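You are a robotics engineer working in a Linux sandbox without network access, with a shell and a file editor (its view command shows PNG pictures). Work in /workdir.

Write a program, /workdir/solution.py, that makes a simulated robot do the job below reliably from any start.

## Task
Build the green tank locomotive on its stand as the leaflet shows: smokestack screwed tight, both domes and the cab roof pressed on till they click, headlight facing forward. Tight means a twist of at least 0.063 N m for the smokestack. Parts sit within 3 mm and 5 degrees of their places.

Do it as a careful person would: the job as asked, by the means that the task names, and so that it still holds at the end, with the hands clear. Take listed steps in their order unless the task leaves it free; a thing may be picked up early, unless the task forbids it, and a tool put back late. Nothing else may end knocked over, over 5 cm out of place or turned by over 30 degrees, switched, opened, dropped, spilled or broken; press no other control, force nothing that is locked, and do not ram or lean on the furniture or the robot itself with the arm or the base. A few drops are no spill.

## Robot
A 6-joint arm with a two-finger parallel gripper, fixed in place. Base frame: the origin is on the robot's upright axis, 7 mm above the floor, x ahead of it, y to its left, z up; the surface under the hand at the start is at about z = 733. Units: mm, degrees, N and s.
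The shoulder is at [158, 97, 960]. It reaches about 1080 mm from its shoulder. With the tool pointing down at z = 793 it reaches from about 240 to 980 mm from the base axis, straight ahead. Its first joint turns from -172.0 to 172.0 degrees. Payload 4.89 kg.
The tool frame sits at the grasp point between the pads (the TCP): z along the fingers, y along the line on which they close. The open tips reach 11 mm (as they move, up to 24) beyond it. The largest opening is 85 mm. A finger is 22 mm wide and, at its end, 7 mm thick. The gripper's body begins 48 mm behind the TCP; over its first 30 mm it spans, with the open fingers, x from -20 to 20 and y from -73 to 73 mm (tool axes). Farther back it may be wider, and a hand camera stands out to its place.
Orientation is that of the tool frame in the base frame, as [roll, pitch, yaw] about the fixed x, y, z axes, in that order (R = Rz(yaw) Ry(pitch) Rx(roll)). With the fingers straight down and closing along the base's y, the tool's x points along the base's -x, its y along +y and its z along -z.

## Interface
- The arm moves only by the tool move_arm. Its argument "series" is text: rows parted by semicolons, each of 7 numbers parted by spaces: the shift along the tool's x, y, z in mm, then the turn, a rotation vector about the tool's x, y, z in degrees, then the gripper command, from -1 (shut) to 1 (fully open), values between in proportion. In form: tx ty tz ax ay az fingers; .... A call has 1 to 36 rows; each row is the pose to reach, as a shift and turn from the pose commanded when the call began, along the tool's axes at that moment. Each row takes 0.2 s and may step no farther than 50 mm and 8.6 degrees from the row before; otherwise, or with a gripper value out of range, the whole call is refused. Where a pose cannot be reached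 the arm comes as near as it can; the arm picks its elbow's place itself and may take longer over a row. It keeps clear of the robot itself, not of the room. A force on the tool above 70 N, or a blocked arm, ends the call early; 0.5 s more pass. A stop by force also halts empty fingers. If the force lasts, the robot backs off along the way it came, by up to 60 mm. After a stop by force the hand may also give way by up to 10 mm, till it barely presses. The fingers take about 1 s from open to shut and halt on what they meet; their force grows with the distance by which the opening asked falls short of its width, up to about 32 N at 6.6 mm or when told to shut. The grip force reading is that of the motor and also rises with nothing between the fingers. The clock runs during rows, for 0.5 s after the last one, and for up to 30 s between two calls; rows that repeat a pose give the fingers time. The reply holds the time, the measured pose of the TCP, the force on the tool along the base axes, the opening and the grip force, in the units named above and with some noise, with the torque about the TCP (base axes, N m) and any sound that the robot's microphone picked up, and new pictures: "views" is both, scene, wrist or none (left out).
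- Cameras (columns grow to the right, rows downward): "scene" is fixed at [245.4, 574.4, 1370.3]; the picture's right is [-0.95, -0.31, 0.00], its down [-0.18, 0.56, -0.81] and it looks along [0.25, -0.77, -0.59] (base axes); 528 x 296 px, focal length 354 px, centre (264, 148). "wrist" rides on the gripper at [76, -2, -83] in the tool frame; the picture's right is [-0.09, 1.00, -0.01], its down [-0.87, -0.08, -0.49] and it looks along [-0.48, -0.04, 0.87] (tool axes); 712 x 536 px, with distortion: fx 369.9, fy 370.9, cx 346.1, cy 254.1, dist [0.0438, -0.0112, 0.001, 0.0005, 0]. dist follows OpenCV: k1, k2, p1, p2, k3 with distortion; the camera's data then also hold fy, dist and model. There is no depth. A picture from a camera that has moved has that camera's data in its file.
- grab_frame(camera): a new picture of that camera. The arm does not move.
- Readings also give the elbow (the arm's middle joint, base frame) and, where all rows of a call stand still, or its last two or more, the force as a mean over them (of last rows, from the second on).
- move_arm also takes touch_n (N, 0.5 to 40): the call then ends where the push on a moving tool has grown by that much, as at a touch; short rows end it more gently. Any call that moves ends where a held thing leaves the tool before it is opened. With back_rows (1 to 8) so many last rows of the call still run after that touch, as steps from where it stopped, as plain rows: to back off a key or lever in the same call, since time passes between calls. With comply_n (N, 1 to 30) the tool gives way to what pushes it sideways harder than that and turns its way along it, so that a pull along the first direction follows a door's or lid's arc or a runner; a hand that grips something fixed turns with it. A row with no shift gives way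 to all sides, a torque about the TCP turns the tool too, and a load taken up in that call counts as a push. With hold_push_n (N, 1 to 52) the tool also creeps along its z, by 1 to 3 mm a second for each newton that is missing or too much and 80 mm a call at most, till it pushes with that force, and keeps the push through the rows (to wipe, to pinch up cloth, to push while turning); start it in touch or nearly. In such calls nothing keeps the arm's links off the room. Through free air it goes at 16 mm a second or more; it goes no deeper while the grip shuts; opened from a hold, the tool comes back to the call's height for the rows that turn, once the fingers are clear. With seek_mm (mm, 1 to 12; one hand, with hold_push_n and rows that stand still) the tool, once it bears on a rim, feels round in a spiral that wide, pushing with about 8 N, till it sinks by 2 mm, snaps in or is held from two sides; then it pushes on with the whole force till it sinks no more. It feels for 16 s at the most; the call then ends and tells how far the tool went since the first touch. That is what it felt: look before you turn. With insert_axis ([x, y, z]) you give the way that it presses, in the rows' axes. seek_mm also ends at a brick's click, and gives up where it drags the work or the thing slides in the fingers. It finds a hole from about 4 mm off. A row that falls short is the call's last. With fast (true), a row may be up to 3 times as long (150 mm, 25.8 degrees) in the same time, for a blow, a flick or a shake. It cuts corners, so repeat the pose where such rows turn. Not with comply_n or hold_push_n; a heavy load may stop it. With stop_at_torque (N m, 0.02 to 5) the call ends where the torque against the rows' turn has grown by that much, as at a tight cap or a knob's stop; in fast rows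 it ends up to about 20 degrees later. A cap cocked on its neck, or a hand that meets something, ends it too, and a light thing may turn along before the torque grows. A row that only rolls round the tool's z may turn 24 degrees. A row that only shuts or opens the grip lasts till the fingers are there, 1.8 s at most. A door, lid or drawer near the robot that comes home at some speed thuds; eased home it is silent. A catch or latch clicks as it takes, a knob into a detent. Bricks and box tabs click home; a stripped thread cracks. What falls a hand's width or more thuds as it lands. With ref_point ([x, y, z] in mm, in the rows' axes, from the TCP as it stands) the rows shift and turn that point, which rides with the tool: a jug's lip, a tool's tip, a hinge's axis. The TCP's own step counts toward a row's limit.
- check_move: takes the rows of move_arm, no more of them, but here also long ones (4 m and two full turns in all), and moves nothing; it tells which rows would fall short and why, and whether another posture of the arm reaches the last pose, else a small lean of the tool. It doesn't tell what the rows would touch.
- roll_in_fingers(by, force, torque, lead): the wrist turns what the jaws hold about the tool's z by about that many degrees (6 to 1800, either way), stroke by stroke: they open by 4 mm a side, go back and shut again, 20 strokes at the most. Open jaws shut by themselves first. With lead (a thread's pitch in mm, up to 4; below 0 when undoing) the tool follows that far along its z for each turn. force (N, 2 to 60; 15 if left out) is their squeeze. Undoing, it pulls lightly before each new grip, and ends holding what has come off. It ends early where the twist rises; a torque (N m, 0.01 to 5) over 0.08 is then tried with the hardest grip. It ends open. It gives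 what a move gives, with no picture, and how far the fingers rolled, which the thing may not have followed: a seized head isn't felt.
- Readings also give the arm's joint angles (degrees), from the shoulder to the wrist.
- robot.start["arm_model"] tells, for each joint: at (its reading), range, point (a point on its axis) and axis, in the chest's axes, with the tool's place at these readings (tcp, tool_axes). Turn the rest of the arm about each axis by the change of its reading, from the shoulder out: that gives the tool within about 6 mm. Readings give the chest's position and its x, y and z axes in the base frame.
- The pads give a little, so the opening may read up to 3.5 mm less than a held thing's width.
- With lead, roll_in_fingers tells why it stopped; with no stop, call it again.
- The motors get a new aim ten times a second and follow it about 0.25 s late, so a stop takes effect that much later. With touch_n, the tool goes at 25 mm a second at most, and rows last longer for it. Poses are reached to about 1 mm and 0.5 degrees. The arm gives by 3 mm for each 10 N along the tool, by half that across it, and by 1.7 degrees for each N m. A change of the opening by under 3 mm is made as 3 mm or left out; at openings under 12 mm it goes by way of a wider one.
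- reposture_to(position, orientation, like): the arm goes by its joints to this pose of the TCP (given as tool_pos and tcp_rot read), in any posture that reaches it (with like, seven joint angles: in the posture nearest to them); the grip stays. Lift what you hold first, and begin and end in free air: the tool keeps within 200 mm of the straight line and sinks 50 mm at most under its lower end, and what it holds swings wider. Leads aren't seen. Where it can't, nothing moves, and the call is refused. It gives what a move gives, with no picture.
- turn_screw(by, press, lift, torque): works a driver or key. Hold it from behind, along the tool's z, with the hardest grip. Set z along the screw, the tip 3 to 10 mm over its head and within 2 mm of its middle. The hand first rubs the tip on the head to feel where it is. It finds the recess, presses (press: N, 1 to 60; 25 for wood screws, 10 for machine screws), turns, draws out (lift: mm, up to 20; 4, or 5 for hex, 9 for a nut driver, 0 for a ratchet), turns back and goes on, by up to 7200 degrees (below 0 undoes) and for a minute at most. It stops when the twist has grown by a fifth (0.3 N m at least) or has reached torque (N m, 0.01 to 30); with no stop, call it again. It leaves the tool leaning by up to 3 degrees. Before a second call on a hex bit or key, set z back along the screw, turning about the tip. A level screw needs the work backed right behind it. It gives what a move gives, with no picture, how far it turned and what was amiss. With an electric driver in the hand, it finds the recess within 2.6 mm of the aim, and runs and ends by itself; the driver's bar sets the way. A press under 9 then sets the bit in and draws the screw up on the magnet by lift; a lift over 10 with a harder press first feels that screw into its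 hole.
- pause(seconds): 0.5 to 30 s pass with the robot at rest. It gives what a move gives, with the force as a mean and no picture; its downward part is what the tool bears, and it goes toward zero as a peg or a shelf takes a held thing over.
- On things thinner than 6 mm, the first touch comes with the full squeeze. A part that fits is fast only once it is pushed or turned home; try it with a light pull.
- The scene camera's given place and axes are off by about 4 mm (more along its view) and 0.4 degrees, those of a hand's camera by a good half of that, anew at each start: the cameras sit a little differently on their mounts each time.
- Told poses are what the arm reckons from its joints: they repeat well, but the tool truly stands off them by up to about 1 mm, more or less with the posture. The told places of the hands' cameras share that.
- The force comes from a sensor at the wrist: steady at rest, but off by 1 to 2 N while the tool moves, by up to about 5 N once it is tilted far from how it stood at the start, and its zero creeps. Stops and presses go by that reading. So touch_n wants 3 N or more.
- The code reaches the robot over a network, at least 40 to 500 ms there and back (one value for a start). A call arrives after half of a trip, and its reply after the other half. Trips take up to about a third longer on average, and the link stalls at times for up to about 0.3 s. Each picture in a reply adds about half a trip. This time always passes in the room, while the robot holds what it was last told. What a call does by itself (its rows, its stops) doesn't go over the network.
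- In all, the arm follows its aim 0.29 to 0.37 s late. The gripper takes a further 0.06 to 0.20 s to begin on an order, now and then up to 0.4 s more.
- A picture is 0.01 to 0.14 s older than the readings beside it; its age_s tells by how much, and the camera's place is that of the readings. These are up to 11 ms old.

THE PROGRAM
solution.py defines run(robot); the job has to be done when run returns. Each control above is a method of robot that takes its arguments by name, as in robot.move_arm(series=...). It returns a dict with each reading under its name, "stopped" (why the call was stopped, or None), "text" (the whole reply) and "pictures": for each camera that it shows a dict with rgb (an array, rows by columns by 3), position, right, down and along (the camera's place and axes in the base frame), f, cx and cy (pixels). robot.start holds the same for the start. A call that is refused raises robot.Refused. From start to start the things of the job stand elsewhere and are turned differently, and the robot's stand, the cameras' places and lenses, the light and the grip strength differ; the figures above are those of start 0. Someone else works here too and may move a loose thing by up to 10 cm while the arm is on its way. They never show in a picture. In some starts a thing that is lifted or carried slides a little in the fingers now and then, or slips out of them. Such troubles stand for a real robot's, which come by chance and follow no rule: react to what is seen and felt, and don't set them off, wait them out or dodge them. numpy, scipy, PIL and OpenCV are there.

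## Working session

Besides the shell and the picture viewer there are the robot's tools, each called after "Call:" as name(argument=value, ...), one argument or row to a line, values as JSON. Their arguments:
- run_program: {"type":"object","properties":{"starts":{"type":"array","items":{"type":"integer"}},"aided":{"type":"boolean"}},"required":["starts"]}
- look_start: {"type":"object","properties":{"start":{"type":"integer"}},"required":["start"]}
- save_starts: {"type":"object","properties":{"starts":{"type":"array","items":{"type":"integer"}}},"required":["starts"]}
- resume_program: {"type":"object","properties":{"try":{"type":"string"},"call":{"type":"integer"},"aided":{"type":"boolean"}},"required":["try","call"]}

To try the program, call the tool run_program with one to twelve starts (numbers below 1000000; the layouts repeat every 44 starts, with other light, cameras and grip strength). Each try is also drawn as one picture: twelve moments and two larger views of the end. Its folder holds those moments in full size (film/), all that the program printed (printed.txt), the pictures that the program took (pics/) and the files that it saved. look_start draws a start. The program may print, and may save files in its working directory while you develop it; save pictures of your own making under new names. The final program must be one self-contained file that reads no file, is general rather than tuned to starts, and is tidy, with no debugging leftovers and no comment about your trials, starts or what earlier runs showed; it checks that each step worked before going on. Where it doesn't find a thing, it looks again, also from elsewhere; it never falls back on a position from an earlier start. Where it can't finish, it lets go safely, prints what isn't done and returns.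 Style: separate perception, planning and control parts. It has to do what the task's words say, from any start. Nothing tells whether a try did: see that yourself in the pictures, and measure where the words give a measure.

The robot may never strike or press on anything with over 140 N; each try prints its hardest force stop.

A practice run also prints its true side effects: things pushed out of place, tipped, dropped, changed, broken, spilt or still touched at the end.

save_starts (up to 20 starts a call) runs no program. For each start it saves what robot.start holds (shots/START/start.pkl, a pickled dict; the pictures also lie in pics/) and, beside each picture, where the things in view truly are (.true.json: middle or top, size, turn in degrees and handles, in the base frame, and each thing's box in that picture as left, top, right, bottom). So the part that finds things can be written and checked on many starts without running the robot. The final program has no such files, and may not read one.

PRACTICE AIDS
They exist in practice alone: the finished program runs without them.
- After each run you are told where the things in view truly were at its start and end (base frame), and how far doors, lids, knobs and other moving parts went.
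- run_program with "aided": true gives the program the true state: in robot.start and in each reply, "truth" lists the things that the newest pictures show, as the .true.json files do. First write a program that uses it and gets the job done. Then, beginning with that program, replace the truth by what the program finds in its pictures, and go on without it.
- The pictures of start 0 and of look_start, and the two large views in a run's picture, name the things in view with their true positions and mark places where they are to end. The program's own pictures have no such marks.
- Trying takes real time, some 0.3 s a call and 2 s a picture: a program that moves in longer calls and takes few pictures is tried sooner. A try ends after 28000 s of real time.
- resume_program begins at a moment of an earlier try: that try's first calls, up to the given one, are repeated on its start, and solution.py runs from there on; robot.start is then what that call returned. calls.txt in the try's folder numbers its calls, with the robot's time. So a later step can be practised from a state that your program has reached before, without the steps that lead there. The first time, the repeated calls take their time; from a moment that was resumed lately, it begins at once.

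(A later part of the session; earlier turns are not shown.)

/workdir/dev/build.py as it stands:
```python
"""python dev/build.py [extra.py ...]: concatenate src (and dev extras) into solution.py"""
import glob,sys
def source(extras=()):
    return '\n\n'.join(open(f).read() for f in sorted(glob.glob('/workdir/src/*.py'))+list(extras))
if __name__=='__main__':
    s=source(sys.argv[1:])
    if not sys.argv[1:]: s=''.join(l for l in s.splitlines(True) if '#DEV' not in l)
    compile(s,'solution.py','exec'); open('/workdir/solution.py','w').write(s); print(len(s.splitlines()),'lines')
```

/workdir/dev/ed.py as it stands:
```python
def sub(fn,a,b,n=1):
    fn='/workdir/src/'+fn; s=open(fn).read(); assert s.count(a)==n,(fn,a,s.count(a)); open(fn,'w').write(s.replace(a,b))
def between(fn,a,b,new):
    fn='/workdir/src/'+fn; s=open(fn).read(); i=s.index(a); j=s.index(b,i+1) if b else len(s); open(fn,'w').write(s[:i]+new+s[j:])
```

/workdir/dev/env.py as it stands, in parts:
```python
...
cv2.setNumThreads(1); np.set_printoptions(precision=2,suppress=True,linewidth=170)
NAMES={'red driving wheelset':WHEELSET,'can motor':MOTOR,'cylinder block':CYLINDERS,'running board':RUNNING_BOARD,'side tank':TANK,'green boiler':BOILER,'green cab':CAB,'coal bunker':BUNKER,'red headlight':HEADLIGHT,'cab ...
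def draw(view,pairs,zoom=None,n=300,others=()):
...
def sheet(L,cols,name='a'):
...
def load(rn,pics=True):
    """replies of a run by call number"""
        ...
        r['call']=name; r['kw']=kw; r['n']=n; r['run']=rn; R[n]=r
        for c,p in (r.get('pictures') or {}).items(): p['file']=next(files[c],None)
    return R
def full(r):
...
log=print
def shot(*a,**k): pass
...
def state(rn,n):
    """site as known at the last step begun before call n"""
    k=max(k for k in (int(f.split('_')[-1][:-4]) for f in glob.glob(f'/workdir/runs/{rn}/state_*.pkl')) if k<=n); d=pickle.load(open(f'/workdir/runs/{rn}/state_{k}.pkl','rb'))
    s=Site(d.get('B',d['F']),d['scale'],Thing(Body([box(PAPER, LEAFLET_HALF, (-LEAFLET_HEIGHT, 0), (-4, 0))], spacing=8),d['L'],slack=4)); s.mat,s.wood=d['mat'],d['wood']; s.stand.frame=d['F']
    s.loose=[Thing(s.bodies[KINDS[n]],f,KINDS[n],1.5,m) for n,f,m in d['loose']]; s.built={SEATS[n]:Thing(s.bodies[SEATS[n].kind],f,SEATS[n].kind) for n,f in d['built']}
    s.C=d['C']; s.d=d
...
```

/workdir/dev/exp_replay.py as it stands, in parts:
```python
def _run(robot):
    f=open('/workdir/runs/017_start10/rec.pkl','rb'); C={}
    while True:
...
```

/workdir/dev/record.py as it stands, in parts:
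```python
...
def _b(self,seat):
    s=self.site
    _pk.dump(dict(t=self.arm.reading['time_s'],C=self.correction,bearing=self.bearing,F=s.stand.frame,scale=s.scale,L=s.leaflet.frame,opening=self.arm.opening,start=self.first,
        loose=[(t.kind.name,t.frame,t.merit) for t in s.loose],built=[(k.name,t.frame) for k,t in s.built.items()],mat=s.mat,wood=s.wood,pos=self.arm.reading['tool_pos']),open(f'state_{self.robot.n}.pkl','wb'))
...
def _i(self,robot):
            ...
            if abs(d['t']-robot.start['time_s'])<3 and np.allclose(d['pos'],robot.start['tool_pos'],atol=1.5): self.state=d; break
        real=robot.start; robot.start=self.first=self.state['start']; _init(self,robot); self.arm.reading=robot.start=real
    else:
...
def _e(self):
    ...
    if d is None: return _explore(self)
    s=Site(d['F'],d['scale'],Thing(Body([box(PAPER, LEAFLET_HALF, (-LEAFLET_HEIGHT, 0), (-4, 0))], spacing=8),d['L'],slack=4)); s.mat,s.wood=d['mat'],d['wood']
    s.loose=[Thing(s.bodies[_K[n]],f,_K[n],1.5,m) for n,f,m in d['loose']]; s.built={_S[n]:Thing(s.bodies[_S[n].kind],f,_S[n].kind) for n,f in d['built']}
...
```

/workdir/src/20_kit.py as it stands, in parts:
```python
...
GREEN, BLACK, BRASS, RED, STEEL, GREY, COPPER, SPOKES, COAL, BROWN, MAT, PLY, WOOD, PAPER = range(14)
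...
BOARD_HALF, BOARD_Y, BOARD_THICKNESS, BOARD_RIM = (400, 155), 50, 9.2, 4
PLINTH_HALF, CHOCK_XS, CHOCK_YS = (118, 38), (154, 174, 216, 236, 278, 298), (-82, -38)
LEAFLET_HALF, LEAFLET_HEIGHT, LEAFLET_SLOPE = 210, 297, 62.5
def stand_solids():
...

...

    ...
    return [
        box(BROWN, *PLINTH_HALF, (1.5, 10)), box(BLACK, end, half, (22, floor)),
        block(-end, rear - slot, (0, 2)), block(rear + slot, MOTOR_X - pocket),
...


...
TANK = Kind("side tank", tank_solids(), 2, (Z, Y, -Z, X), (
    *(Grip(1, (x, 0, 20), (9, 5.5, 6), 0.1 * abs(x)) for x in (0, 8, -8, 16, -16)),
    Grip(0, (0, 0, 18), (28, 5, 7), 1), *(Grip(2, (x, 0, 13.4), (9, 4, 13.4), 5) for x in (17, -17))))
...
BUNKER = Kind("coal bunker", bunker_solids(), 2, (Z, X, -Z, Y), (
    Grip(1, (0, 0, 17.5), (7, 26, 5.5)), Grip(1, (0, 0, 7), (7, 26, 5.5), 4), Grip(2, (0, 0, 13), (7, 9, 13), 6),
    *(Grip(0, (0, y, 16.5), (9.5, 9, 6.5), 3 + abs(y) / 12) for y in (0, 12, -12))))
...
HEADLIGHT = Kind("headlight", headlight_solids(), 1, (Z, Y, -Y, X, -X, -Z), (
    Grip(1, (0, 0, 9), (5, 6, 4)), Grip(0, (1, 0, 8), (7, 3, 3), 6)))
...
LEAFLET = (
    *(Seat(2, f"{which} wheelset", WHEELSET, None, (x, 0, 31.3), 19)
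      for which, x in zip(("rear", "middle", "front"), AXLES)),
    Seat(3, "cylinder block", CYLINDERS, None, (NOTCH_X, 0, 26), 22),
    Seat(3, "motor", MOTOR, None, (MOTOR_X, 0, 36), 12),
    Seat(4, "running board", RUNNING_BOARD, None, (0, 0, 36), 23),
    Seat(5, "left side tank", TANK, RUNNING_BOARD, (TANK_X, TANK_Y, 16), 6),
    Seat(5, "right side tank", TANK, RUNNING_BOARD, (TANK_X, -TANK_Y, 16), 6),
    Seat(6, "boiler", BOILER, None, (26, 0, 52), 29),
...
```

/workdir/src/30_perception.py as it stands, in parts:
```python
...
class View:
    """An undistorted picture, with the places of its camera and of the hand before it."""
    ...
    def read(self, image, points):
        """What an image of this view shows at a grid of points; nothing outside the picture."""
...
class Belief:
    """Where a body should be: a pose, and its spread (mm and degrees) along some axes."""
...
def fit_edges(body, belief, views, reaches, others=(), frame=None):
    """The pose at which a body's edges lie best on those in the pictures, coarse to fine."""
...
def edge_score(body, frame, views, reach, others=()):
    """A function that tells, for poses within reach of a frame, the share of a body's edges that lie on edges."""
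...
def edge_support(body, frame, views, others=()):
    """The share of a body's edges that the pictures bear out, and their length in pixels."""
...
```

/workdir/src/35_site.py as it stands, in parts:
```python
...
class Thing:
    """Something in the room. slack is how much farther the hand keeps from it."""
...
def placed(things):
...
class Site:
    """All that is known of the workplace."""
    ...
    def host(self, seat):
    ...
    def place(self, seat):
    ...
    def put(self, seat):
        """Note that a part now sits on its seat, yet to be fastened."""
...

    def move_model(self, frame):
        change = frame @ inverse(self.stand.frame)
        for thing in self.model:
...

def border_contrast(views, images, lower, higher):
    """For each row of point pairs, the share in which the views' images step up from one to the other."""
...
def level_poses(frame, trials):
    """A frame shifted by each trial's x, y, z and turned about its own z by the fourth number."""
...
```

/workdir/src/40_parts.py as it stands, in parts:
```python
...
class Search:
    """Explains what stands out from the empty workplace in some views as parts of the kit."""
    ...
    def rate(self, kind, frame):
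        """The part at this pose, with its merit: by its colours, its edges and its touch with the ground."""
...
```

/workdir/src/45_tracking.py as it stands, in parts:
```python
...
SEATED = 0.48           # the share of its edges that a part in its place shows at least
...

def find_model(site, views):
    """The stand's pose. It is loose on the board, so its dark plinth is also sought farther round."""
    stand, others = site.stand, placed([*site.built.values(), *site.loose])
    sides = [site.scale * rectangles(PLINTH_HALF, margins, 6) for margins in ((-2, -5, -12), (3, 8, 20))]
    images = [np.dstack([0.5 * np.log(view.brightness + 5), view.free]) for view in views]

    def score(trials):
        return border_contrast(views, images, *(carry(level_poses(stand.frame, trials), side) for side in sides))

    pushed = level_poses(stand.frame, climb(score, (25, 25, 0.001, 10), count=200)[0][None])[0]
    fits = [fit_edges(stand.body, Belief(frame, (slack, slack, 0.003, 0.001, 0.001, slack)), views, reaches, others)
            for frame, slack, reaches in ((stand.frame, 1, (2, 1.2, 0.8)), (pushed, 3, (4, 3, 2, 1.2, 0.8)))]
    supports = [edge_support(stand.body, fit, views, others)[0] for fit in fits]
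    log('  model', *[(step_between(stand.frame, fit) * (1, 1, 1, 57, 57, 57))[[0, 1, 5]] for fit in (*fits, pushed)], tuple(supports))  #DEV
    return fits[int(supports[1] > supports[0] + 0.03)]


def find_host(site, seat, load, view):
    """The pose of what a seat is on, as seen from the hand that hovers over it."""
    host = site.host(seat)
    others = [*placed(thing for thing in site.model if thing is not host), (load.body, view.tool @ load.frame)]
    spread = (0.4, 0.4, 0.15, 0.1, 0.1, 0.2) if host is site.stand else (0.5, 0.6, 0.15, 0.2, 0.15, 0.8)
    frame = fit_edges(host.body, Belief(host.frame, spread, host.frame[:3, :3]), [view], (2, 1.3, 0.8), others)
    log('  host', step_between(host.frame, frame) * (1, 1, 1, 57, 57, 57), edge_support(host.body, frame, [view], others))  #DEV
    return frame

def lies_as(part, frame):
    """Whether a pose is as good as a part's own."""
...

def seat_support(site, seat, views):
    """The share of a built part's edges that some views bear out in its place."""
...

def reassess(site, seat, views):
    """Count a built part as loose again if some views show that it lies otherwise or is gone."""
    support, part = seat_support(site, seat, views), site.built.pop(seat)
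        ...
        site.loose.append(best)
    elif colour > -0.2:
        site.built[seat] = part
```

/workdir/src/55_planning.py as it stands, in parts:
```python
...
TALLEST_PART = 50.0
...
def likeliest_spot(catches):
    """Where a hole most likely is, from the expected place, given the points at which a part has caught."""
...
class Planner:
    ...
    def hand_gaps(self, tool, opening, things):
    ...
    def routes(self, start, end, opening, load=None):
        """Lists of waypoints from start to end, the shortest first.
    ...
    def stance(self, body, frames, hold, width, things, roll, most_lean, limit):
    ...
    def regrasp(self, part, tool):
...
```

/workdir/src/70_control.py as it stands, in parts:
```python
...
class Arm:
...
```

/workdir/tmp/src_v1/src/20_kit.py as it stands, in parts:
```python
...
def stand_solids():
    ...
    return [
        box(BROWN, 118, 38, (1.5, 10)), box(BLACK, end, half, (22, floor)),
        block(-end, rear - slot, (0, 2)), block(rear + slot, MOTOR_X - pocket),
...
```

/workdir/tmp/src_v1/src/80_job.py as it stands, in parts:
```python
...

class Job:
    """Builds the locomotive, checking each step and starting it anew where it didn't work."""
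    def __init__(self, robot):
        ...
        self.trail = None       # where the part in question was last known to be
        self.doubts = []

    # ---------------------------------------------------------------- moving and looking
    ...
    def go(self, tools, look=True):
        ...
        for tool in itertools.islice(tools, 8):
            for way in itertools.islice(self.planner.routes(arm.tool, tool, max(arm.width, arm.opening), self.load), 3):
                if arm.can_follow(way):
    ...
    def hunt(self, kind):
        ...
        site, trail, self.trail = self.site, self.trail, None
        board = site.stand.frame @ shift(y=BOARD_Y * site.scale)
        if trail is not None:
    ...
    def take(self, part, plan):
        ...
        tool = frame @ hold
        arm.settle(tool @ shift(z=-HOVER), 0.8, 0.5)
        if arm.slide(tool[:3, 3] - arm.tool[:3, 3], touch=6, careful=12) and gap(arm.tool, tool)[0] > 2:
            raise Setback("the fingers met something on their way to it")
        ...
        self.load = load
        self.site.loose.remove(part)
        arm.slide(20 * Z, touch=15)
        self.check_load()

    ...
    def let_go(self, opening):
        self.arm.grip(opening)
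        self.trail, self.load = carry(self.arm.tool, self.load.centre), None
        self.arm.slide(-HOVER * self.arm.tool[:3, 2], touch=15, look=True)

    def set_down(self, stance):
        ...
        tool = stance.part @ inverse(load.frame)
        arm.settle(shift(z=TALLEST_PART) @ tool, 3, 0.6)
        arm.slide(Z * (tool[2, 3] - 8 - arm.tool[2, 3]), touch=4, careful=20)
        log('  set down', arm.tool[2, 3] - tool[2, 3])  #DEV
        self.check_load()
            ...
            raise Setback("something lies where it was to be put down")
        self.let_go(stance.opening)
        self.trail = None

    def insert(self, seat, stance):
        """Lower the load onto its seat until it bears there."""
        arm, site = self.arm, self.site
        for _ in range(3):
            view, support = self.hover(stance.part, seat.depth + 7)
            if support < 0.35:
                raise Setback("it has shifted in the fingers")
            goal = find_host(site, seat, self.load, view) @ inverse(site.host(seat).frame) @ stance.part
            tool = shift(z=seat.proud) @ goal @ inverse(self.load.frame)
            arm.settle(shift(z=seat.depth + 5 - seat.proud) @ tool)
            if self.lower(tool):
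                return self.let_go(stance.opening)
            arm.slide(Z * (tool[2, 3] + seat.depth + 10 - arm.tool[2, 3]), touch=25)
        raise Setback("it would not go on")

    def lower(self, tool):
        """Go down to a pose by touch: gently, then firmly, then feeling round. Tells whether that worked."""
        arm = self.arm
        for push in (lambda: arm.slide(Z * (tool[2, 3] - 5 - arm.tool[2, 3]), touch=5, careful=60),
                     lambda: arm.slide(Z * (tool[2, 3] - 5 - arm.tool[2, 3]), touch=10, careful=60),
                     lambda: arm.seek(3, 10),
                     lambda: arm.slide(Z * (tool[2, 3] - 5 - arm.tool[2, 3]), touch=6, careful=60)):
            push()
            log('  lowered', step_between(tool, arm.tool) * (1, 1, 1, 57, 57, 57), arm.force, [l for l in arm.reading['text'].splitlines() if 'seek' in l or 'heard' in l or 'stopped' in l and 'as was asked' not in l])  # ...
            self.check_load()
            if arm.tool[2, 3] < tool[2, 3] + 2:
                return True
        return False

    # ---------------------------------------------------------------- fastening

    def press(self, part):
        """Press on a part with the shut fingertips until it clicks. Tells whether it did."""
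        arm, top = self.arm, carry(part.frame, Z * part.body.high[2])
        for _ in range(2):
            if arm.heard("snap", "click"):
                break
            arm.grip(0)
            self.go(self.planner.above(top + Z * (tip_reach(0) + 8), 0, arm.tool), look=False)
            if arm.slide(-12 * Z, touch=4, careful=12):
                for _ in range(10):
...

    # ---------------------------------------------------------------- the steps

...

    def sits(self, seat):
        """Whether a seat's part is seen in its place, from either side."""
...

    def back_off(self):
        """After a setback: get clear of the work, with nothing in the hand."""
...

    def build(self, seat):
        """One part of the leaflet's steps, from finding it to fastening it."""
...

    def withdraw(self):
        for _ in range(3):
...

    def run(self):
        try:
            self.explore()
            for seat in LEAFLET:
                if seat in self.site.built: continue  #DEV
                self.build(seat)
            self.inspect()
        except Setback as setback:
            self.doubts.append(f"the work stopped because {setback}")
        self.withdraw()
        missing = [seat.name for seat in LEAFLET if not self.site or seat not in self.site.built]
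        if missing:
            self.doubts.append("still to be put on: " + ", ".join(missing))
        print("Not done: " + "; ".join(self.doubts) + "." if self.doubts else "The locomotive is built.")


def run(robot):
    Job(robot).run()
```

```bash
cd /workdir/dev && python - <<'E'
from ed import *
f='45_tracking.py'
sub(f,'''def reassess(site, seat, views):
    """Count a built part as loose again if some views show that it lies otherwise or is gone."""''','''def reassess(site, seat, views, felt=True):
    """Strike a part off the model if it is seen to lie otherwise or to be gone.

    One that was not felt to go home also has to show its edges in the right place.
    """''')
sub(f,'    elif colour > -0.2:','    elif colour > -0.2 and (felt or support > SEATED):')
sub('35_site.py','''    def move_model(self''','''    def remove(self, part):
        self.loose = [thing for thing in self.loose if thing is not part]
        self.built = {seat: thing for seat, thing in self.built.items() if thing is not part}

    def move_model(self''')
f='80_job.py'
between(f,'TIGHT = ','class Job','''TIGHT = 0.095           # N m, well above the 0.063 that the smokestack needs
THREAD_LEAD = 0.8       # mm for each turn
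HARDEST_PRESS = 54.0    # N
CLICK = "snap", "click"
EASILY_KNOCKED = TANK, BUNKER, HEADLIGHT
ATTEMPTS, FASTENINGS, REPAIRS = 10, 3, 8


''')
sub(f,"        self.doubts = []\n","        self.fastened = set()\n")
sub(f,'self.planner.routes(arm.tool,','self.planner.routes(arm.aim,')
sub(f,'board = site.stand.frame @ shift(y=BOARD_Y','board = site.board.frame @ shift(y=BOARD_Y')
sub(f,'''        arm.settle(tool @ shift(z=-HOVER), 0.8, 0.5)
        if arm.slide(tool[:3, 3] - arm.tool[:3, 3],''','''        arm.follow([tool @ shift(z=-HOVER)])
        if arm.slide(tool[:3, 3] - arm.aim[:3, 3],''')
sub(f,'''        self.site.loose.remove(part)
        arm.slide(20 * Z, touch=15)
''','''        self.site.remove(part)
        arm.slide(TALLEST_PART * Z, touch=15)
''')
sub(f,"self.arm.slide(-HOVER * self.arm.tool[:3, 2], touch=15, look=True)","self.arm.slide(-HOVER * self.arm.aim[:3, 2], touch=15)")
sub(f,"self.trail, self.load = carry(self.arm.tool, self.load.centre), None\n        self.arm.slide","self.trail = self.load = None\n        self.arm.slide")
sub(f,'''        arm.settle(shift(z=TALLEST_PART) @ tool, 3, 0.6)
        arm.slide(Z * (tool[2, 3] - 8 - arm.tool[2, 3]), touch=4, careful=20)
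''','''        arm.follow([shift(z=TALLEST_PART) @ tool], pace=0.5)
        arm.sink(tool[2, 3] - 8, touch=4, careful=20)
''')
sub(f,'''        self.let_go(stance.opening)
        self.trail = None
''','''        self.let_go(stance.opening)
''')
between(f,'    def insert','    # ---------------------------------------------------------------- the steps','''    def insert(self, seat, stance):
        """Lower the load onto its seat until it bears there."""
        arm, site, catches = self.arm, self.site, []
        for _ in range(3):
            view, support = self.hover(stance.part, seat.depth + 8)
            goal = find_host(site, seat, self.load, view) @ inverse(site.host(seat).frame) @ stance.part
            tool = shift(z=seat.proud) @ goal @ inverse(self.load.frame)
            if support < 0.35 or self.planner.hand_gaps(tool, stance.opening, site.model).min() < -0.5:
                raise Setback("it has shifted in the fingers")
            arm.follow([shift(z=seat.depth + 5) @ tool], pace=0.5)
            if self.lower(tool, catches):
                site.put(seat)
                return self.let_go(stance.opening)
            arm.slide(Z * (tool[2, 3] + seat.depth + 10 - arm.aim[2, 3]), touch=25)
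        raise Setback("it would not go on")

    def lower(self, tool, catches):
        """Go down to a pose by touch, trying a little aside wherever the load catches. Tells whether it got there."""
        arm, home = self.arm, tool[:3, 3]
        arm.sounds.clear()
        arm.sink(home[2] - 4, touch=4)
        for _ in range(7):
            catch = arm.tool[:3, 3] - home
            log('  lowered', catch @ self.site.stand.frame[:3, :3], arm.force, arm.sounds[-1])  #DEV
            self.check_load()
            if catch[2] < 1.6 or arm.heard(*CLICK):
                return True
            catches.append(catch)
            arm.hop(home + likeliest_spot(catches))
            if not arm.sink(home[2] + catch[2] - 2.2, touch=3.5) or arm.tool[2, 3] < home[2] + catch[2] - 1:
                arm.sink(home[2] - 4, touch=4)
        arm.sink(home[2] - 4, touch=8)
        log('  pushed', (arm.tool[:3, 3] - home) @ self.site.stand.frame[:3, :3], arm.force, arm.sounds[-1])  #DEV
        return arm.tool[2, 3] < home[2] + 2.5 or arm.heard(*CLICK)

    # ---------------------------------------------------------------- fastening

    def press(self, part):
        """Press on a part with the shut fingertips until it clicks."""
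        arm, top = self.arm, carry(part.frame, Z * part.body.high[2])
        if arm.heard(*CLICK):
            return
        arm.grip(0)
        self.go(self.planner.above(top + Z * (tip_reach(0) + 8), 0, arm.tool), look=False)
        if arm.slide(-13 * Z, touch=4, careful=13):
            for _ in range(10):
                missing = HARDEST_PRESS - arm.force[2]
                if missing < 2 or arm.heard(*CLICK):
                    break
                arm.slide(-Z * np.clip(missing / 3, 1.2, 4), touch=30, careful=4)
            log('  pressed', arm.force, arm.heard('snap'), arm.tool[2, 3] - top[2] - tip_reach(0))  #DEV
        arm.send([shift(z=z) @ arm.aim for z in (5, 10, 15, 20, 30, 40, 50, 50)])
        if not arm.heard(*CLICK):
            raise Setback("it was not heard to click")

    def screw(self, part):
        """Spin a part down its thread with a light grip, until it withstands a slow, firm twist."""
        arm, width = self.arm, 2 * part.body.high[1]
        point = carry(part.frame, Z * (0.35 * part.body.high[2] + tip_reach(width)))
        arm.opening = width + 12
        tool = shift(z=-30) @ self.go(self.planner.above(point + 30 * Z, arm.opening, arm.tool))
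        tool[:2, 3] = fit_built(self.site, part, [self.view()])[0][:2, 3]
        arm.follow([shift(z=20) @ tool])
        if arm.sink(tool[2, 3], touch=6, careful=0):
            raise Setback("the fingers met something on their way to it")
        for degrees in (720, *[360] * 5):
            arm.roll(degrees, force=9, torque=0.075, lead=THREAD_LEAD)
            log('  rolled', arm.reading['stopped'], arm.reading['fingers rolled'], arm.tool[:3, 3] - tool[:3, 3], arm.sounds[-1])  #DEV
            tight = arm.twist(width - SQUEEZE, TIGHT) and not arm.heard("crack")
            if tight or arm.heard("crack"):
                break
        arm.slide(HOVER * Z, touch=15)
        if not tight:
            raise Setback("it did not come tight")

    def fasten(self, seat):
        part = self.site.built[seat]
        (self.screw if seat.fastening == "thread" else self.press)(part)
        part.frame = self.site.place(seat)
        self.fastened.add(seat)

    # ---------------------------------------------------------------- checking

    def close_views(self, part):
        return [self.look_at(part.centre, 150 + 0.5 * part.body.radius, swerve, 30, part.body.radius / 2)
                for swerve in (-100, 0, 100)]

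    def review(self, seats):
        """Measure the model's place anew and check some of its parts, and all that are easily knocked off."""
        site = self.site
        views = [self.look_at(carry(site.stand.frame, 55 * Z), 190, swerve, 33) for swerve in (70, -70)]
        site.move_model(find_model(site, views))
        hosts = [seat.host for seat in site.built]
        for seat, part in list(site.built.items()):
            if (seat.kind not in hosts and (seat in seats or seat.kind in EASILY_KNOCKED)
                    and seat_support(site, seat, views) < SEATED):
                reassess(site, seat, self.close_views(part))
                if seat not in site.built:
                    self.trail = part.centre

''')
between(f,'    def sits','    def back_off','''    def undo_after(self, seat):
        """Take off the parts of later steps, unless one is fastened, so that the leaflet's order is kept."""
        later = [other for other in reversed(self.site.built) if other.step > seat.step]
        for other in later if self.fastened.isdisjoint(later) else ():
            part = self.site.built[other]
            plan = self.planner.regrasp(part, self.arm.tool)
            if plan is None:
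                return
            log(' undo', other.name)  #DEV
            self.take(part, plan)
            self.set_down(plan.leave)

''')
between(f,'    def build','    def withdraw','''    def recover(self, seat):
        """After a setback: see how things stand. A part that was lost over its seat may have dropped into it."""
        site = self.site
        carried = self.load is not None and self.load.kind is seat.kind
        self.back_off()
        self.review([seat])
        if (carried and seat not in site.built and self.trail is not None
                and np.linalg.norm((self.trail - site.place(seat)[:3, 3])[:2]) < 25):
            site.put(seat)
            reassess(site, seat, self.close_views(site.built[seat]), felt=False)

    def build(self, seat):
        """One part of the leaflet's steps, from finding it to fastening it."""
        site, reason, fastenings = self.site, None, 0
        for attempt in range(ATTEMPTS):
            log(seat.name, attempt, 'call', self.robot.n, self.arm.reading['time_s'])  #DEV
            try:
                if reason:
                    self.recover(seat)
                if seat not in site.built:
                    self.fastened.discard(seat)
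                    self.undo_after(seat)
                    self.put_on(seat, attempt)
                    self.review([seat])
                if seat in site.built and seat.fastening and seat not in self.fastened and fastenings < FASTENINGS:
                    fastenings += 1
                    self.fasten(seat)
                    self.review([seat])
                if seat in site.built:
                    return
                raise Setback("it was not seen in its place")
            except Setback as setback:
                log('SETBACK', setback)  #DEV
                reason = setback
        raise Setback(f"the {seat.name} could not be put on: {reason}")

    def assemble(self):
        """Always see to the first part that isn't in its place, and look the whole model over at the end."""
        for _ in range(len(LEAFLET) + REPAIRS):
            self.build(self.missing[0])
            if not self.missing:
                self.review([seat for seat in LEAFLET if seat.host])
            if not self.missing:
                return

    @property
    def missing(self):
        return [seat for seat in LEAFLET if self.site is None or seat not in self.site.built]

''')
between(f,'    def run(self)','def run(robot)','''    def run(self):
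        faults = []
        try:
            self.explore()
            self.assemble()
        except Setback as setback:
            faults.append(str(setback))
        self.withdraw()
        faults += [f"the {seat.name} is not fastened" for seat in LEAFLET
                   if seat.fastening and seat not in self.fastened and seat not in self.missing]
        if self.missing:
            faults.append("still to be put on: " + ", ".join(seat.name for seat in self.missing))
        print("Not done: " + "; ".join(faults) + "." if faults else "The locomotive is built.")


''')
f='45_tracking.py'
between(f,'def seat_support','def reassess','''def fit_built(site, part, views):
    """A built part's exact pose, the share of its edges that the views bear out, and their length."""
    others = placed(thing for thing in site.model if thing is not part)
    frame = fit_edges(part.body, Belief(part.frame, (0.7, 0.7, 0.7, 1.5, 1.5, 1.5)), views, (2, 1.2, 0.8), others)
    shot(views[-1], part.body, frame, 'seated', others)  #DEV
    return frame, *edge_support(part.body, frame, views, others)


def seat_support(site, seat, views):
    """How well some views bear out that a built part is in its place."""
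    frame, support, length = fit_built(site, site.built[seat], views)
    log('  seated', seat.name, *gap(site.built[seat].frame, frame), support, length)  #DEV
    return support if length > 40 and lies_as(site.built[seat], frame) else 0.0


''')
s=open('record.py').read()
s=s.replace("F=s.stand.frame,","F=s.stand.frame,B=s.board.frame,fast=[k.name for k in self.fastened],")
s=s.replace("s=Site(d['F'],d['scale']","s=Site(d.get('B',d['F']),d['scale']").replace("s.mat,s.wood=d['mat'],d['wood']\n","s.mat,s.wood=d['mat'],d['wood']; s.stand.frame=d['F']; self.fastened={_S[n] for n in d.get('fast',[n for n,f in d['built'] if _S[n].fastening])}\n")
s=s.replace("self.arm.reading=robot.start=real","self.arm.reading=robot.start=real; self.arm.aim=self.arm.tool")
open('record.py','w').write(s)
E
cat > t15.py <<'E'
from env import *
rn='017_start10'; R=load(rn); s=state(rn,330); s.put(SEATS['cab roof'])
V=[View(full(R[n]),correction=s.C) for n in (331,333,335)]
t0=time.time(); F=find_model(s,V[::2]); print(time.time()-t0); s.move_model(F)
for d in [(8,5,4),(-20,10,-9),(30,-30,15),(60,20,0)]:
    s.move_model(F@shift(*d[:2])@turned(Z,d[2])); print(gap(F,find_model(s,V[::2])))
s.move_model(F)
for seat in LEAFLET:
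    if seat.host: print(seat.name); t0=time.time(); reassess(s,seat,V); print(seat in s.built,time.time()-t0)
t=s.loose[-1]; print(t.kind.name,step_between(s.place(SEATS['right side tank']),t.frame)*(1,1,1,57,57,57))
print(Search(s,V).rate(t.kind,t.frame).merit)
sheet([draw(v,placed([t]),(t.body,t.frame),others=placed(s.model)) for v in V],3)
E
python t15.py
```

```text
  model [-0.18 -0.01 -0.41] [-30.97 -28.64  -0.37] [-29.82 -29.01   0.55] (np.float64(0.9151156093661535), np.float64(0.8272353114966002))
0.42616844177246094
  model [ 0.3  -0.28  0.82] [-31.57 -37.79  -4.7 ] [-31.64 -37.7   -2.93] (np.float64(0.2096770556717005), np.float64(0.7682992297583422))
(40.869164051116755, 0.7261220888604674)
  model [ 0.49 -0.7   0.65] [ -8.51 -21.3    8.88] [ -7.69 -22.34  10.13] (np.float64(0.15207826441864097), np.float64(0.38392997200927603))
(40.72760042526168, 0.06918156109029963)
  model [ 0.06 -0.06 -0.23] [-73.25 -27.17 -14.87] [-72.59 -28.2  -13.79] (np.float64(0.10462361759235639), np.float64(0.21553671043968609))
(42.16428937479446, 0.05128135616627176)
  model [0.7  0.85 0.45] [ -2.92 -32.77  -0.34] [ -4.79 -33.71  -1.59] (np.float64(0.1926008406196886), np.float64(0.23768845324712845))
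(35.62110363336648, 0.33844634718072136)
left side tank
  seated left side tank 0.9682486023320394 3.018822273868055 0.7474720012878849 1352.3832442353978
  REASSESS 0.7474720012878849 0.5918480950061417 [(0.75, array([1. , 3.1]))]
True 1.0787062644958496
right side tank
  seated right side tank 0.4361532431197756 2.6516586174709644 0.2885130159148161 575.4664122490528
  REASSESS 0.2885130159148161 0.4959456227698259 [(0.78, array([4.4, 8.6]))]
False 0.7106895446777344
coal bunker
  seated coal bunker 1.1187826700763963 0.7657042816130775 0.6557581608586122 242.14858443570614
  REASSESS 0.6557581608586122 0.6560097392501042 [(0.67, array([1.2, 1.3]))]
True 0.5079777240753174
smokestack
  seated smokestack 0.8330943354801712 0.5276804418494906 0.677802661679839 859.2053646104141
  REASSESS 0.677802661679839 0.12441891135629161 [(0.68, array([0.9, 6.5]))]
True 0.835641622543335
sand dome
  seated sand dome 0.6694936996507009 0.38568758777139556 0.48946473060386925 299.6315829438947
  REASSESS 0.48946473060386925 0.09006159778950597 [(0.49, array([0.9, 1.8]))]
True 0.7048463821411133
steam dome
  seated steam dome 0.664868573802257 1.32498195374953 0.6184675850093536 368.1934862871682
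  REASSESS 0.6184675850093536 0.1604338514740942 [(0.63, array([0.9, 3.8]))]
True 0.7044260501861572
cab roof
  seated cab roof 1.1757049826584525 0.5240315722022555 0.7497181861402429 1522.5490907851524
  REASSESS 0.7497181861402429 0.7571823508393288 [(0.75, array([1.2, 0.5]))]
True 2.32326078414917
headlight
  seated headlight 0.5018926510759414 0.7720395518710714 0.7233281854099687 467.43974404318413
  REASSESS 0.7233281854099687 0.27009523875964553 [(0.72, array([0.5, 1.2]))]
True 0.5964469909667969
side tank [-1.76 -1.1   3.89  6.84 -5.07  0.31]
0.6193951539543242
```

View /workdir/tmp/a.jpg

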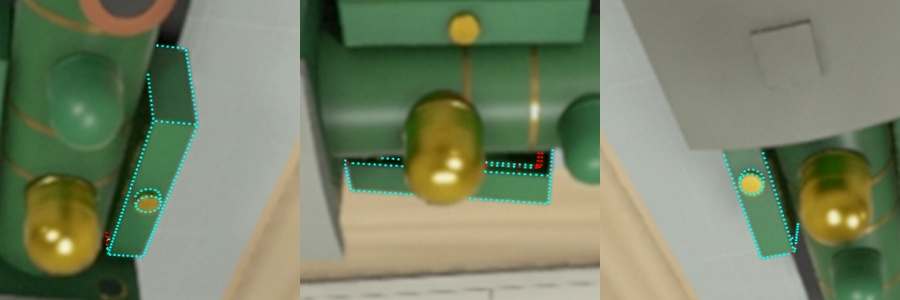

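```bash
cd /workdir/dev && python - <<'E'
from ed import *
import shutil
old=open('/workdir/tmp/src_v1/35_site.py').read()
between('35_site.py','def border_contrast',None,old[old.index('def border_contrast'):])
f='20_kit.py'
sub(f,'box(BROWN, *PLINTH_HALF, (1.5, 10))','box(BROWN, 118, 38, (1.5, 10))')
sub(f,'PLINTH_HALF, CHOCK_XS, CHOCK_YS = (118, 38), ','CHOCK_XS, CHOCK_YS = ')
between('45_tracking.py','def find_model','def find_host','''def find_model(site, views):
    """Bring the model's pose up to date. It is loose on the board, so its dark shape is also sought farther round."""
    stand, former = site.stand, site.stand.frame
    points = carry(inverse(former), np.vstack([carry(thing.frame, thing.body.wire) for thing in site.model]))[::19]
    shades = [(2 * ramp(view.brightness / np.exp(site.mat.mean()), 0.7, 0.45) - 1) * view.free for view in views]

    def darkness(trials):
        moved = carry(level_poses(former, trials), points)
        return sum(view.read(shade, moved).mean(axis=1) for view, shade in zip(views, shades))

    def fit(frame, reaches):
        site.move_model(frame)
        belief = Belief(frame, (reaches[0] / 2, reaches[0] / 2, 0.003, 0.001, 0.001, reaches[0] / 2))
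        for reach in reaches:
            site.move_model(fit_edges(stand.body, belief, views, [reach], placed(site.built.values()), stand.frame))
        log('  model', (step_between(former, stand.frame) * (1, 1, 1, 57, 57, 57))[[0, 1, 5]], gap(frame, stand.frame), *edge_support(stand.body, stand.frame, views, placed(site.built.values())))  #DEV
        return edge_support(stand.body, stand.frame, views, placed(site.built.values()))[0], stand.frame

    support, frame = fit(former, (2, 1.2, 0.8))
    pushed = level_poses(former, climb(darkness, (25, 25, 0.001, 10), rounds=14, count=200)[0][None])[0]
    if fit(pushed, (7, 5, 3, 2, 1.2, 0.8))[0] < support + 0.05:
        site.move_model(frame)


''')
sub('80_job.py','site.move_model(find_model(site, views))','find_model(site, views)')
E
cat > t15.py <<'E'
from env import *
for rn in ('017_start10','017_start5'):
  R=load(rn); P=[n for n in R if R[n].get('pictures')]
  for n,ns in((P[-4],(P[-4],P[-2])),(40,(P[9],P[13]))):
    s=state(rn,n)
    if n>100: s.put(SEATS['cab roof'])
    V=[View(full(R[n]),correction=s.C) for n in ns]
    t0=time.time(); find_model(s,V); print(time.time()-t0); F=s.stand.frame
    for d in [(3,-2,1),(8,5,4),(-20,10,-9),(30,-30,15),(60,20,0)]:
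        log=lambda *a:0
        s.move_model(F@shift(*d[:2])@turned(Z,d[2])); find_model(s,V); print(d,(inverse(F)@s.stand.frame)[:3,3],gap(F,s.stand.frame)[1]); log=print
E
python t15.py
```

```text
  model [-0.18 -0.01 -0.41] (0.1794781868864726, 0.4166128090194534) 0.915115609366153 381.2312008844692
  model [14.17 13.32 -0.42] (0.8875925667432839, 2.0003499244345497) 0.855434139608607 380.71157521272715
0.7654457092285156
  model [-1.96  0.23 -0.28] (1.9726092995436841, 0.28398151794815074) 0.5610613652259216 381.23015583057725
  model [16.65 18.18 -1.01] (2.0014961565372373, 0.9061634879986635) 0.7740642170037287 419.981904249319
(3, -2, 1) [27.57 -0.01  0.  ] 0.43927154243209426
  model [ 0.26 -0.24  0.82] (0.35414888109091064, 5.670020668554913) 0.20392313881880167 284.50806059216677
  model [14.46  9.17 -7.91] (16.631133042244223, 0.0) 0.0 0.0
(8, 5, 4) [8.03 4.65 0.01] 0.0/workdir/src/10_geometry.py:193: RuntimeWarning: overflow encountered in cast
  origins = np.broadcast_to(np.asarray(origins, np.float32), directions.shape)
/workdir/src/10_geometry.py:207: RuntimeWarning: invalid value encountered in matmul
  meet = -(planes[:, :3] @ origins[rays].T + planes[:, 3:]) / slope
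Traceback (most recent call last):
  File "/workdir/dev/t15.py", line 11, in <module>
    s.move_model(F@shift(*d[:2])@turned(Z,d[2])); find_model(s,V); print(d,(inverse(F)@s.stand.frame)[:3,3],gap(F,s.stand.frame)[1]); log=print
                                                  ~~~~~~~~~~^^^^^
  File "/workdir/src/45_tracking.py", line 82, in find_model
    support, frame = fit(former, (2, 1.2, 0.8))
                     ~~~^^^^^^^^^^^^^^^^^^^^^^^
  File "/workdir/src/45_tracking.py", line 78, in fit
    site.move_model(fit_edges(stand.body, belief, views, [reach], placed(site.built.values()), stand.frame))
                    ~~~~~~~~~^^^^^^^^^^^^^^^^^^^^^^^^^^^^^^^^^^^^^^^^^^^^^^^^^^^^^^^^^^^^^^^^^^^^^^^^^^^^^^
  File "/workdir/src/30_perception.py", line 197, in fit_edges
    normal, pull = stiffness.copy(), stiffness @ step_between(belief.frame, frame, body.centre)
                                                 ~~~~~~~~~~~~^^^^^^^^^^^^^^^^^^^^^^^^^^^^^^^^^^
  File "/workdir/src/10_geometry.py", line 82, in step_between
    return np.append(carry(b, point) - carry(a, point), np.radians(turn_vector(b[:3, :3] @ a[:3, :3].T)))
                                                                   ~~~~~~~~~~~^^^^^^^^^^^^^^^^^^^^^^^^^
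  File "/workdir/src/10_geometry.py", line 19, in turn_vector
    return Rotation.from_matrix(rotation).as_rotvec(degrees=True)
           ~~~~~~~~~~~~~~~~~~~~^^^^^^^^^^
  File "scipy/spatial/transform/_rotation.pyx", line 1143, in scipy.spatial.transform._rotation.Rotation.from_matrix
ValueError: Non-positive determinant (left-handed or null coordinate frame) in rotation matrix 0: [[ 6.79e+21  7.16e+21 -6.34e+20]
 [ 7.16e+21  7.55e+21 -6.68e+20]
 [-6.34e+20 -6.68e+20  5.91e+19]].
```

```bash
cd /workdir/dev && python - <<'E'
from ed import *
between('45_tracking.py','def find_model','def find_host','''def find_model(site, views):
    """The model's pose. It is loose on the board, so its dark shape is also sought farther round."""
    former = site.stand.frame
    body = Body([Solid(solid.material, carry(inverse(former) @ thing.frame, solid.corners), solid.smooth)
                 for thing in site.model for solid in thing.body.solids], spacing=4)
    shades = [(2 * ramp(view.brightness / np.exp(site.mat.mean()), 0.7, 0.45) - 1) * view.free for view in views]

    def darkness(trials):
        points = carry(level_poses(former, trials), body.wire[::7])
        return sum(view.read(shade, points).mean(axis=1) for view, shade in zip(views, shades))

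    pushed = level_poses(former, climb(darkness, (25, 25, 0.001, 10), rounds=14, count=200)[0][None])[0]
    fits = [fit_edges(body, Belief(frame, (slack, slack, 0.003, 0.001, 0.001, slack)), views, reaches)
            for frame, slack, reaches in ((former, 1, (2, 1.2, 0.8)), (pushed, 4, (7, 5, 3, 2, 1.2, 0.8)))]
    supports = [edge_support(body, fit, views)[0] for fit in fits]
    log('  model', *[(step_between(former, fit) * (1, 1, 1, 57, 57, 57))[[0, 1, 5]] for fit in (*fits, pushed)], tuple(supports))  #DEV
    return fits[int(supports[1] > supports[0] + 0.03)]


''')
sub('80_job.py','        find_model(site, views)','        site.move_model(find_model(site, views))')
sub('80_job.py','190, swerve, 33) for swerve in (70, -70)]','190, swerve, 33) for swerve in (65, -65)]')
sub('35_site.py','change = frame @ inverse(self.stand.frame)','change = frame @ np.linalg.inv(self.stand.frame)')
E
sed -i 's/ find_model(s,V);/ s.move_model(find_model(s,V));/g' t15.py; python t15.py
```

```text
  model [-0.43 -0.2  -0.65] [10.56 10.11 -0.42] [10.83  9.18 -0.08] (np.float64(0.5373604092504982), np.float64(0.2856821772560241))
1.2663803100585938
  model [-0.7   0.03  0.11] [-3.59 -0.58 -1.  ] [-4.93 -2.47 -0.74] (np.float64(0.2742016048411987), np.float64(0.5363382180210694))
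(3, -2, 1) [-0.04  0.    0.  ] 0.0021898493496243865
  model [0.13 0.19 0.02] [-2.52 -9.12 -3.98] [ -3.78 -10.84  -3.84] (np.float64(0.12677379128181687), np.float64(0.5364492416008024))
(8, 5, 4) [-0.03  0.    0.  ] 0.0014776767389286791
  model [ 0.3  -0.03  0.02] [21.46  6.17  8.95] [20.15  4.13  9.07] (np.float64(0.14112511632984112), np.float64(0.5362382727723753))
(-20, 10, -9) [-0.04  0.    0.  ] 0.0020697723729571995
  model [0.21 0.54 0.06] [-32.18  11.33 -14.71] [-31.47  10.71 -14.32] (np.float64(0.11428591495603777), np.float64(0.2886206837168401))
(30, -30, 15) [14.01  0.13  0.  ] 0.21639422146611428
  model [-0.72 -0.45  0.5 ] [-20.37 -45.77   0.22] [-19.76 -46.28   0.56] (np.float64(0.11338902452312673), np.float64(0.2887474409823237))
(60, 20, 0) [14.    0.13  0.  ] 0.2162446325491816
  model [ 0.05  0.   -0.06] [ 0.05  0.   -0.06] [-1.63 -1.74  0.18] (np.float64(0.6675019401048987), np.float64(0.6676296685734925))
0.15593743324279785
  model [-0.28  1.65 -0.23] [-3.56 -0.6  -0.99] [-5.21 -2.32 -0.81] (np.float64(0.31904892740439705), np.float64(0.6666284182065976))
(3, -2, 1) [-0. -0. -0.] 0.0004308504226097075
  model [ 0.45 -0.09  0.18] [ -5.4  -11.94  -3.98] [ -7.59 -14.1   -3.71] (np.float64(0.17077048645729911), np.float64(0.509983792127282))
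(8, 5, 4) [-4.11  0.   -0.  ] 0.0012828868833230434
  model [-0.15 -0.06 -0.16] [18.43  3.6   8.95] [16.28  1.49  9.26] (np.float64(0.13312640209204613), np.float64(0.5104048116387611))
(-20, 10, -9) [-4.11  0.   -0.  ] 0.0011434193639668299
  model [-0.38 -0.3   0.12] [-45.4   -1.51 -14.92] [-47.52  -3.63 -14.61] (np.float64(0.10862155214286812), np.float64(0.508925852080283))
(30, -30, 15) [-4.11  0.   -0.  ] 0.001377398080118118
  model [ 0.62 -0.56 -0.6 ] [-33.   -58.49   0.  ] [-35.15 -60.57   0.38] (np.float64(0.14678866831172352), np.float64(0.5090409072411181))
(60, 20, 0) [-4.11  0.   -0.  ] 0.0011114362235006617
  model [ 0.22 -0.19 -0.23] [12.23 20.49 -0.17] [11.58 19.13  1.01] (np.float64(0.5592881217369092), np.float64(0.2696066459622794))
1.1252787113189697
  model [-1.21 -0.06  0.09] [ 8.32 18.41 -0.91] [ 8.07 17.7   0.25] (np.float64(0.3302275979242653), np.float64(0.26308592380110896))
(3, -2, 1) [ 2.33 -0.99  0.  ] 1.0926513765668202
  model [ 0.11 -0.03  0.24] [11.83 10.58 -3.9 ] [11.19 10.05 -1.54] (np.float64(0.18871416604761101), np.float64(0.2622692048483095))
(8, 5, 4) [23.13  0.21  0.  ] 0.0815276328124188
  model [-0.14  0.09 -0.12] [31.45 33.89  9.07] [31.31 33.84 10.11] (np.float64(0.199820173286181), np.float64(0.2891405407504076))
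(-20, 10, -9) [25.18  0.18 -0.  ] 0.11786451531644801
  model [-0.08 -0.08 -0.06] [-29.53   9.42 -14.83] [-29.77   8.66 -13.68] (np.float64(0.16419114875927296), np.float64(0.2631495929895952))
(30, -30, 15) [23.07  0.21  0.  ] 0.09040389846170407
  model [-0.1  -0.11  0.22] [ -1.95 -42.16   0.09] [ -1.85 -42.71   0.97] (np.float64(0.17941488340724657), np.float64(0.2650760912626965))
(60, 20, 0) [22.72  0.21 -0.  ] 0.09300638015889019
  model [-0.04 -0.09  0.04] [-0.03 -0.09  0.04] [-0.64 -2.08 -0.88] (np.float64(0.7062352836875807), np.float64(0.7062633736405267))
0.16604089736938477
  model [-0.15  1.33  0.27] [-3.24 -1.58 -0.99] [-3.67 -3.24 -1.86] (np.float64(0.3177749986114772), np.float64(0.704671191972619))
(3, -2, 1) [ 0. -0. -0.] 0.0008631334876256214
  model [0.53 0.34 0.1 ] [ 0.27 -9.43 -3.98] [ -0.33 -11.44  -4.87] (np.float64(0.22396476074524618), np.float64(0.7065981974488614))
(8, 5, 4) [ 0. -0.  0.] 0.0008943465387235774
  model [-0.09 -0.24  0.08] [18.73 12.21  8.95] [18.14 10.25  7.96] (np.float64(0.18433334861441586), np.float64(0.7066597815892458))
(-20, 10, -9) [ 0. -0.  0.] 0.000998367725319663
  model [-0.05  0.05  0.23] [-41.04 -10.74 -14.92] [-41.57 -12.67 -15.86] (np.float64(0.15598267961850762), np.float64(0.706080339242623))
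(30, -30, 15) [ 0. -0.  0.] 0.000946858454112568
  model [ 0.18 -0.1   0.04] [-13.05 -61.88  -0.  ] [-13.65 -63.76  -0.89] (np.float64(0.1996744618823975), np.float64(0.7062357987562203))
(60, 20, 0) [ 0. -0.  0.] 0.0008908161467983741
```

```bash
cd /workdir/dev && python - <<'E'
from ed import *
between('45_tracking.py','    def darkness','def find_host','''    dark = np.vstack([solid.corners for solid in body.solids if solid.material != GREY and not solid.smooth])

    def darkness(frames):
        return sum(view.read(shade, carry(frames, dark)).mean(axis=1) for view, shade in zip(views, shades))

    def search(frame, score, reach):
        best = climb(lambda trials: score(level_poses(frame, trials)), (reach, reach, 0.001, 0.4 * reach), 10, 150)[0]
        return level_poses(frame, best[None])[0]

    def fit(frame, searches):
        for _ in range(searches):
            frame = search(frame, edge_score(body, frame, views, 12), 6)
        frame = fit_edges(body, Belief(frame, (1, 1, 0.003, 0.001, 0.001, 1)), views, (2, 1.2, 0.8))
        log('  model', (step_between(former, frame) * (1, 1, 1, 57, 57, 57))[[0, 1, 5]], *edge_support(body, frame, views))  #DEV
        return frame

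    near = fit(former, 0)
    if edge_support(body, near, views)[0] > SEATED and gap(near, former)[0] < 0.8:
        return near
    return max(near, fit(former, 1), fit(search(former, darkness, 25), 2), key=lambda f: edge_support(body, f, views)[0])


''')
sub('45_tracking.py','''for view in views]

    dark =''','''for view in views]
    dark =''')
E
python t15.py | grep -v "^  model"
```

```text
0.5863168239593506
(3, -2, 1) [-0.04  0.   -0.  ] 0.0019296153271319712
(8, 5, 4) [-0.03  0.   -0.  ] 0.0022473690235244887
(-20, 10, -9) [-0.03  0.    0.  ] 0.0016520217812492789
(30, -30, 15) [-0.04  0.    0.  ] 0.001527776352510932
(60, 20, 0) [-0.04  0.   -0.  ] 0.0013617719098472179
0.06080484390258789
(3, -2, 1) [ 0. -0. -0.] 0.0005609858111335665
(8, 5, 4) [ 0. -0.  0.] 0.0008418900840572037
(-20, 10, -9) [-19.56   0.02  -0.  ] 0.006964702886705382
(30, -30, 15) [-19.57   0.02  -0.  ] 0.007170574003153735
(60, 20, 0) [-19.56   0.02   0.  ] 0.007421321335054266
0.5810246467590332
(3, -2, 1) [-0.09 -0.01 -0.  ] 0.004572781682282597
(8, 5, 4) [ 1.38  0.07 -0.  ] 0.004802260846848455
(-20, 10, -9) [41.23  0.29 -0.  ] 0.13122975735215445
(30, -30, 15) [41.23  0.29 -0.  ] 0.12801045997331875
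(60, 20, 0) [41.22  0.26 -0.  ] 0.14197502295897446
0.05967855453491211
(3, -2, 1) [-0.  0. -0.] 0.0001021393074749074
(8, 5, 4) [ 0.  0. -0.] 0.00014412346545485387
(-20, 10, -9) [-11.8   0.    0. ] 0.018336167263191424
(30, -30, 15) [-18.5    0.01   0.  ] 0.005002898226540652
(60, 20, 0) [-11.77   0.    -0.  ] 0.01731495034708509
```

```bash
cd /workdir/dev && python - <<'E'
from ed import *
f='45_tracking.py'
between(f,'    dark = np.vstack','\n    def darkness','')
sub(f,'carry(frames, dark)','carry(frames, body.wire[::7])')
between(f,'    def fit(frame, searches)','def find_host','''    def fit(frame):
        frame = fit_edges(body, Belief(frame, (1, 1, 0.003, 0.001, 0.001, 1)), views, (2, 1.2, 0.8))
        log('  model', (step_between(former, frame) * (1, 1, 1, 57, 57, 57))[[0, 1, 5]], *edge_support(body, frame, views))  #DEV
        return Thing(body, frame, merit=edge_support(body, frame, views)[0])

    fits = [fit(former)]
    if fits[0].merit < SEATED or max(gap(fits[0].frame, former)) > 0.8:
        pushed = search(former, darkness, 25)
        for frame in (former, *(pushed @ shift(x) for x in range(-36, 37, 12))):
            fits.append(fit(search(frame, edge_score(body, frame, views, 12), 6)))
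    return max(fits, key=lambda thing: thing.merit).frame


''')
sub('80_job.py','for swerve in (65, -65)]\n        site.move','for swerve in (58, -58)]\n        site.move')
E
python t15.py | grep -v "^  model"; python t7.py a 2>&1 | tail -40; cd .. && python dev/build.py dev/record.py
```

```text
0.5808703899383545
(3, -2, 1) [-0.03  0.    0.  ] 0.0014465641865321645
(8, 5, 4) [-0.03  0.    0.  ] 0.001748102739594994
(-20, 10, -9) [-0.04  0.   -0.  ] 0.002442941967170721
(30, -30, 15) [-0.04  0.   -0.  ] 0.002145789833486455
(60, 20, 0) [-0.  0. -0.] 0.0018438648814979705
0.06450414657592773
(3, -2, 1) [ 0. -0. -0.] 0.00041147461224582375
(8, 5, 4) [ 0. -0. -0.] 5.9617614383073444e-05
(-20, 10, -9) [ 0. -0. -0.] 0.0004219559774672097
(30, -30, 15) [-0. -0. -0.] 0.00019294906625647222
(60, 20, 0) [-0. -0. -0.] 0.0007246139449731419
0.5605151653289795
(3, -2, 1) [ 0.06  0.   -0.  ] 0.003182050459566564
(8, 5, 4) [-0. -0. -0.] 0.0003595005527116537
(-20, 10, -9) [-0. -0. -0.] 0.0006017608402576831
(30, -30, 15) [-0.05 -0.   -0.  ] 0.0032145721799240502
(60, 20, 0) [ 0.11  0.01 -0.  ] 0.002951982108752327
0.06358170509338379
(3, -2, 1) [-0.  0. -0.] 0.0001021393074749074
(8, 5, 4) [-0.  0. -0.] 0.00027816516667905
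(-20, 10, -9) [0. 0. 0.] 0.0002737513064230443
(30, -30, 15) [-0.  0.  0.] 0.00024754430355373937
(60, 20, 0) [-0.  0. -0.] 0.00041988653891379045
12 16 [114] 0.8 13.8 [(0.42, 'cylinder block'), (0.48, 'cab'), (0.49, 'wheelset')]
  pose headlight 0 0 90 0.65
2 16 [129] 0.7 13.2 [(0.47, 'wheelset'), (0.49, 'cab'), (0.56, 'wheelset')]
6 16 [102] 0.6 12.3 [(0.43, 'headlight'), (0.47, 'cab'), (0.51, 'wheelset')]
1 16 [122] 0.7 15.7 [(0.43, 'cab'), (0.46, 'wheelset'), (0.52, 'cylinder block')]
16 16 [114] 0.8 12.9 [(0.52, 'wheelset'), (0.57, 'cab'), (0.62, 'wheelset')]
0 16 [128] 0.6 11.8 [(0.49, 'wheelset'), (0.53, 'cab'), (0.55, 'wheelset')]
19 16 [94] 0.6 9.7 [(0.56, 'wheelset'), (0.59, 'wheelset'), (0.6, 'cylinder block')]
22 16 [119] 0.7 13.1 [(0.59, 'cab'), (0.61, 'wheelset'), (0.61, 'wheelset')]
4 16 [135] 0.6 14.3 [(0.48, 'cab'), (0.51, 'wheelset'), (0.53, 'wheelset')]
5 16 [224] 0.6 17.8 [(0.48, 'cab'), (0.5, 'wheelset'), (0.57, 'wheelset')]
2409 lines
```

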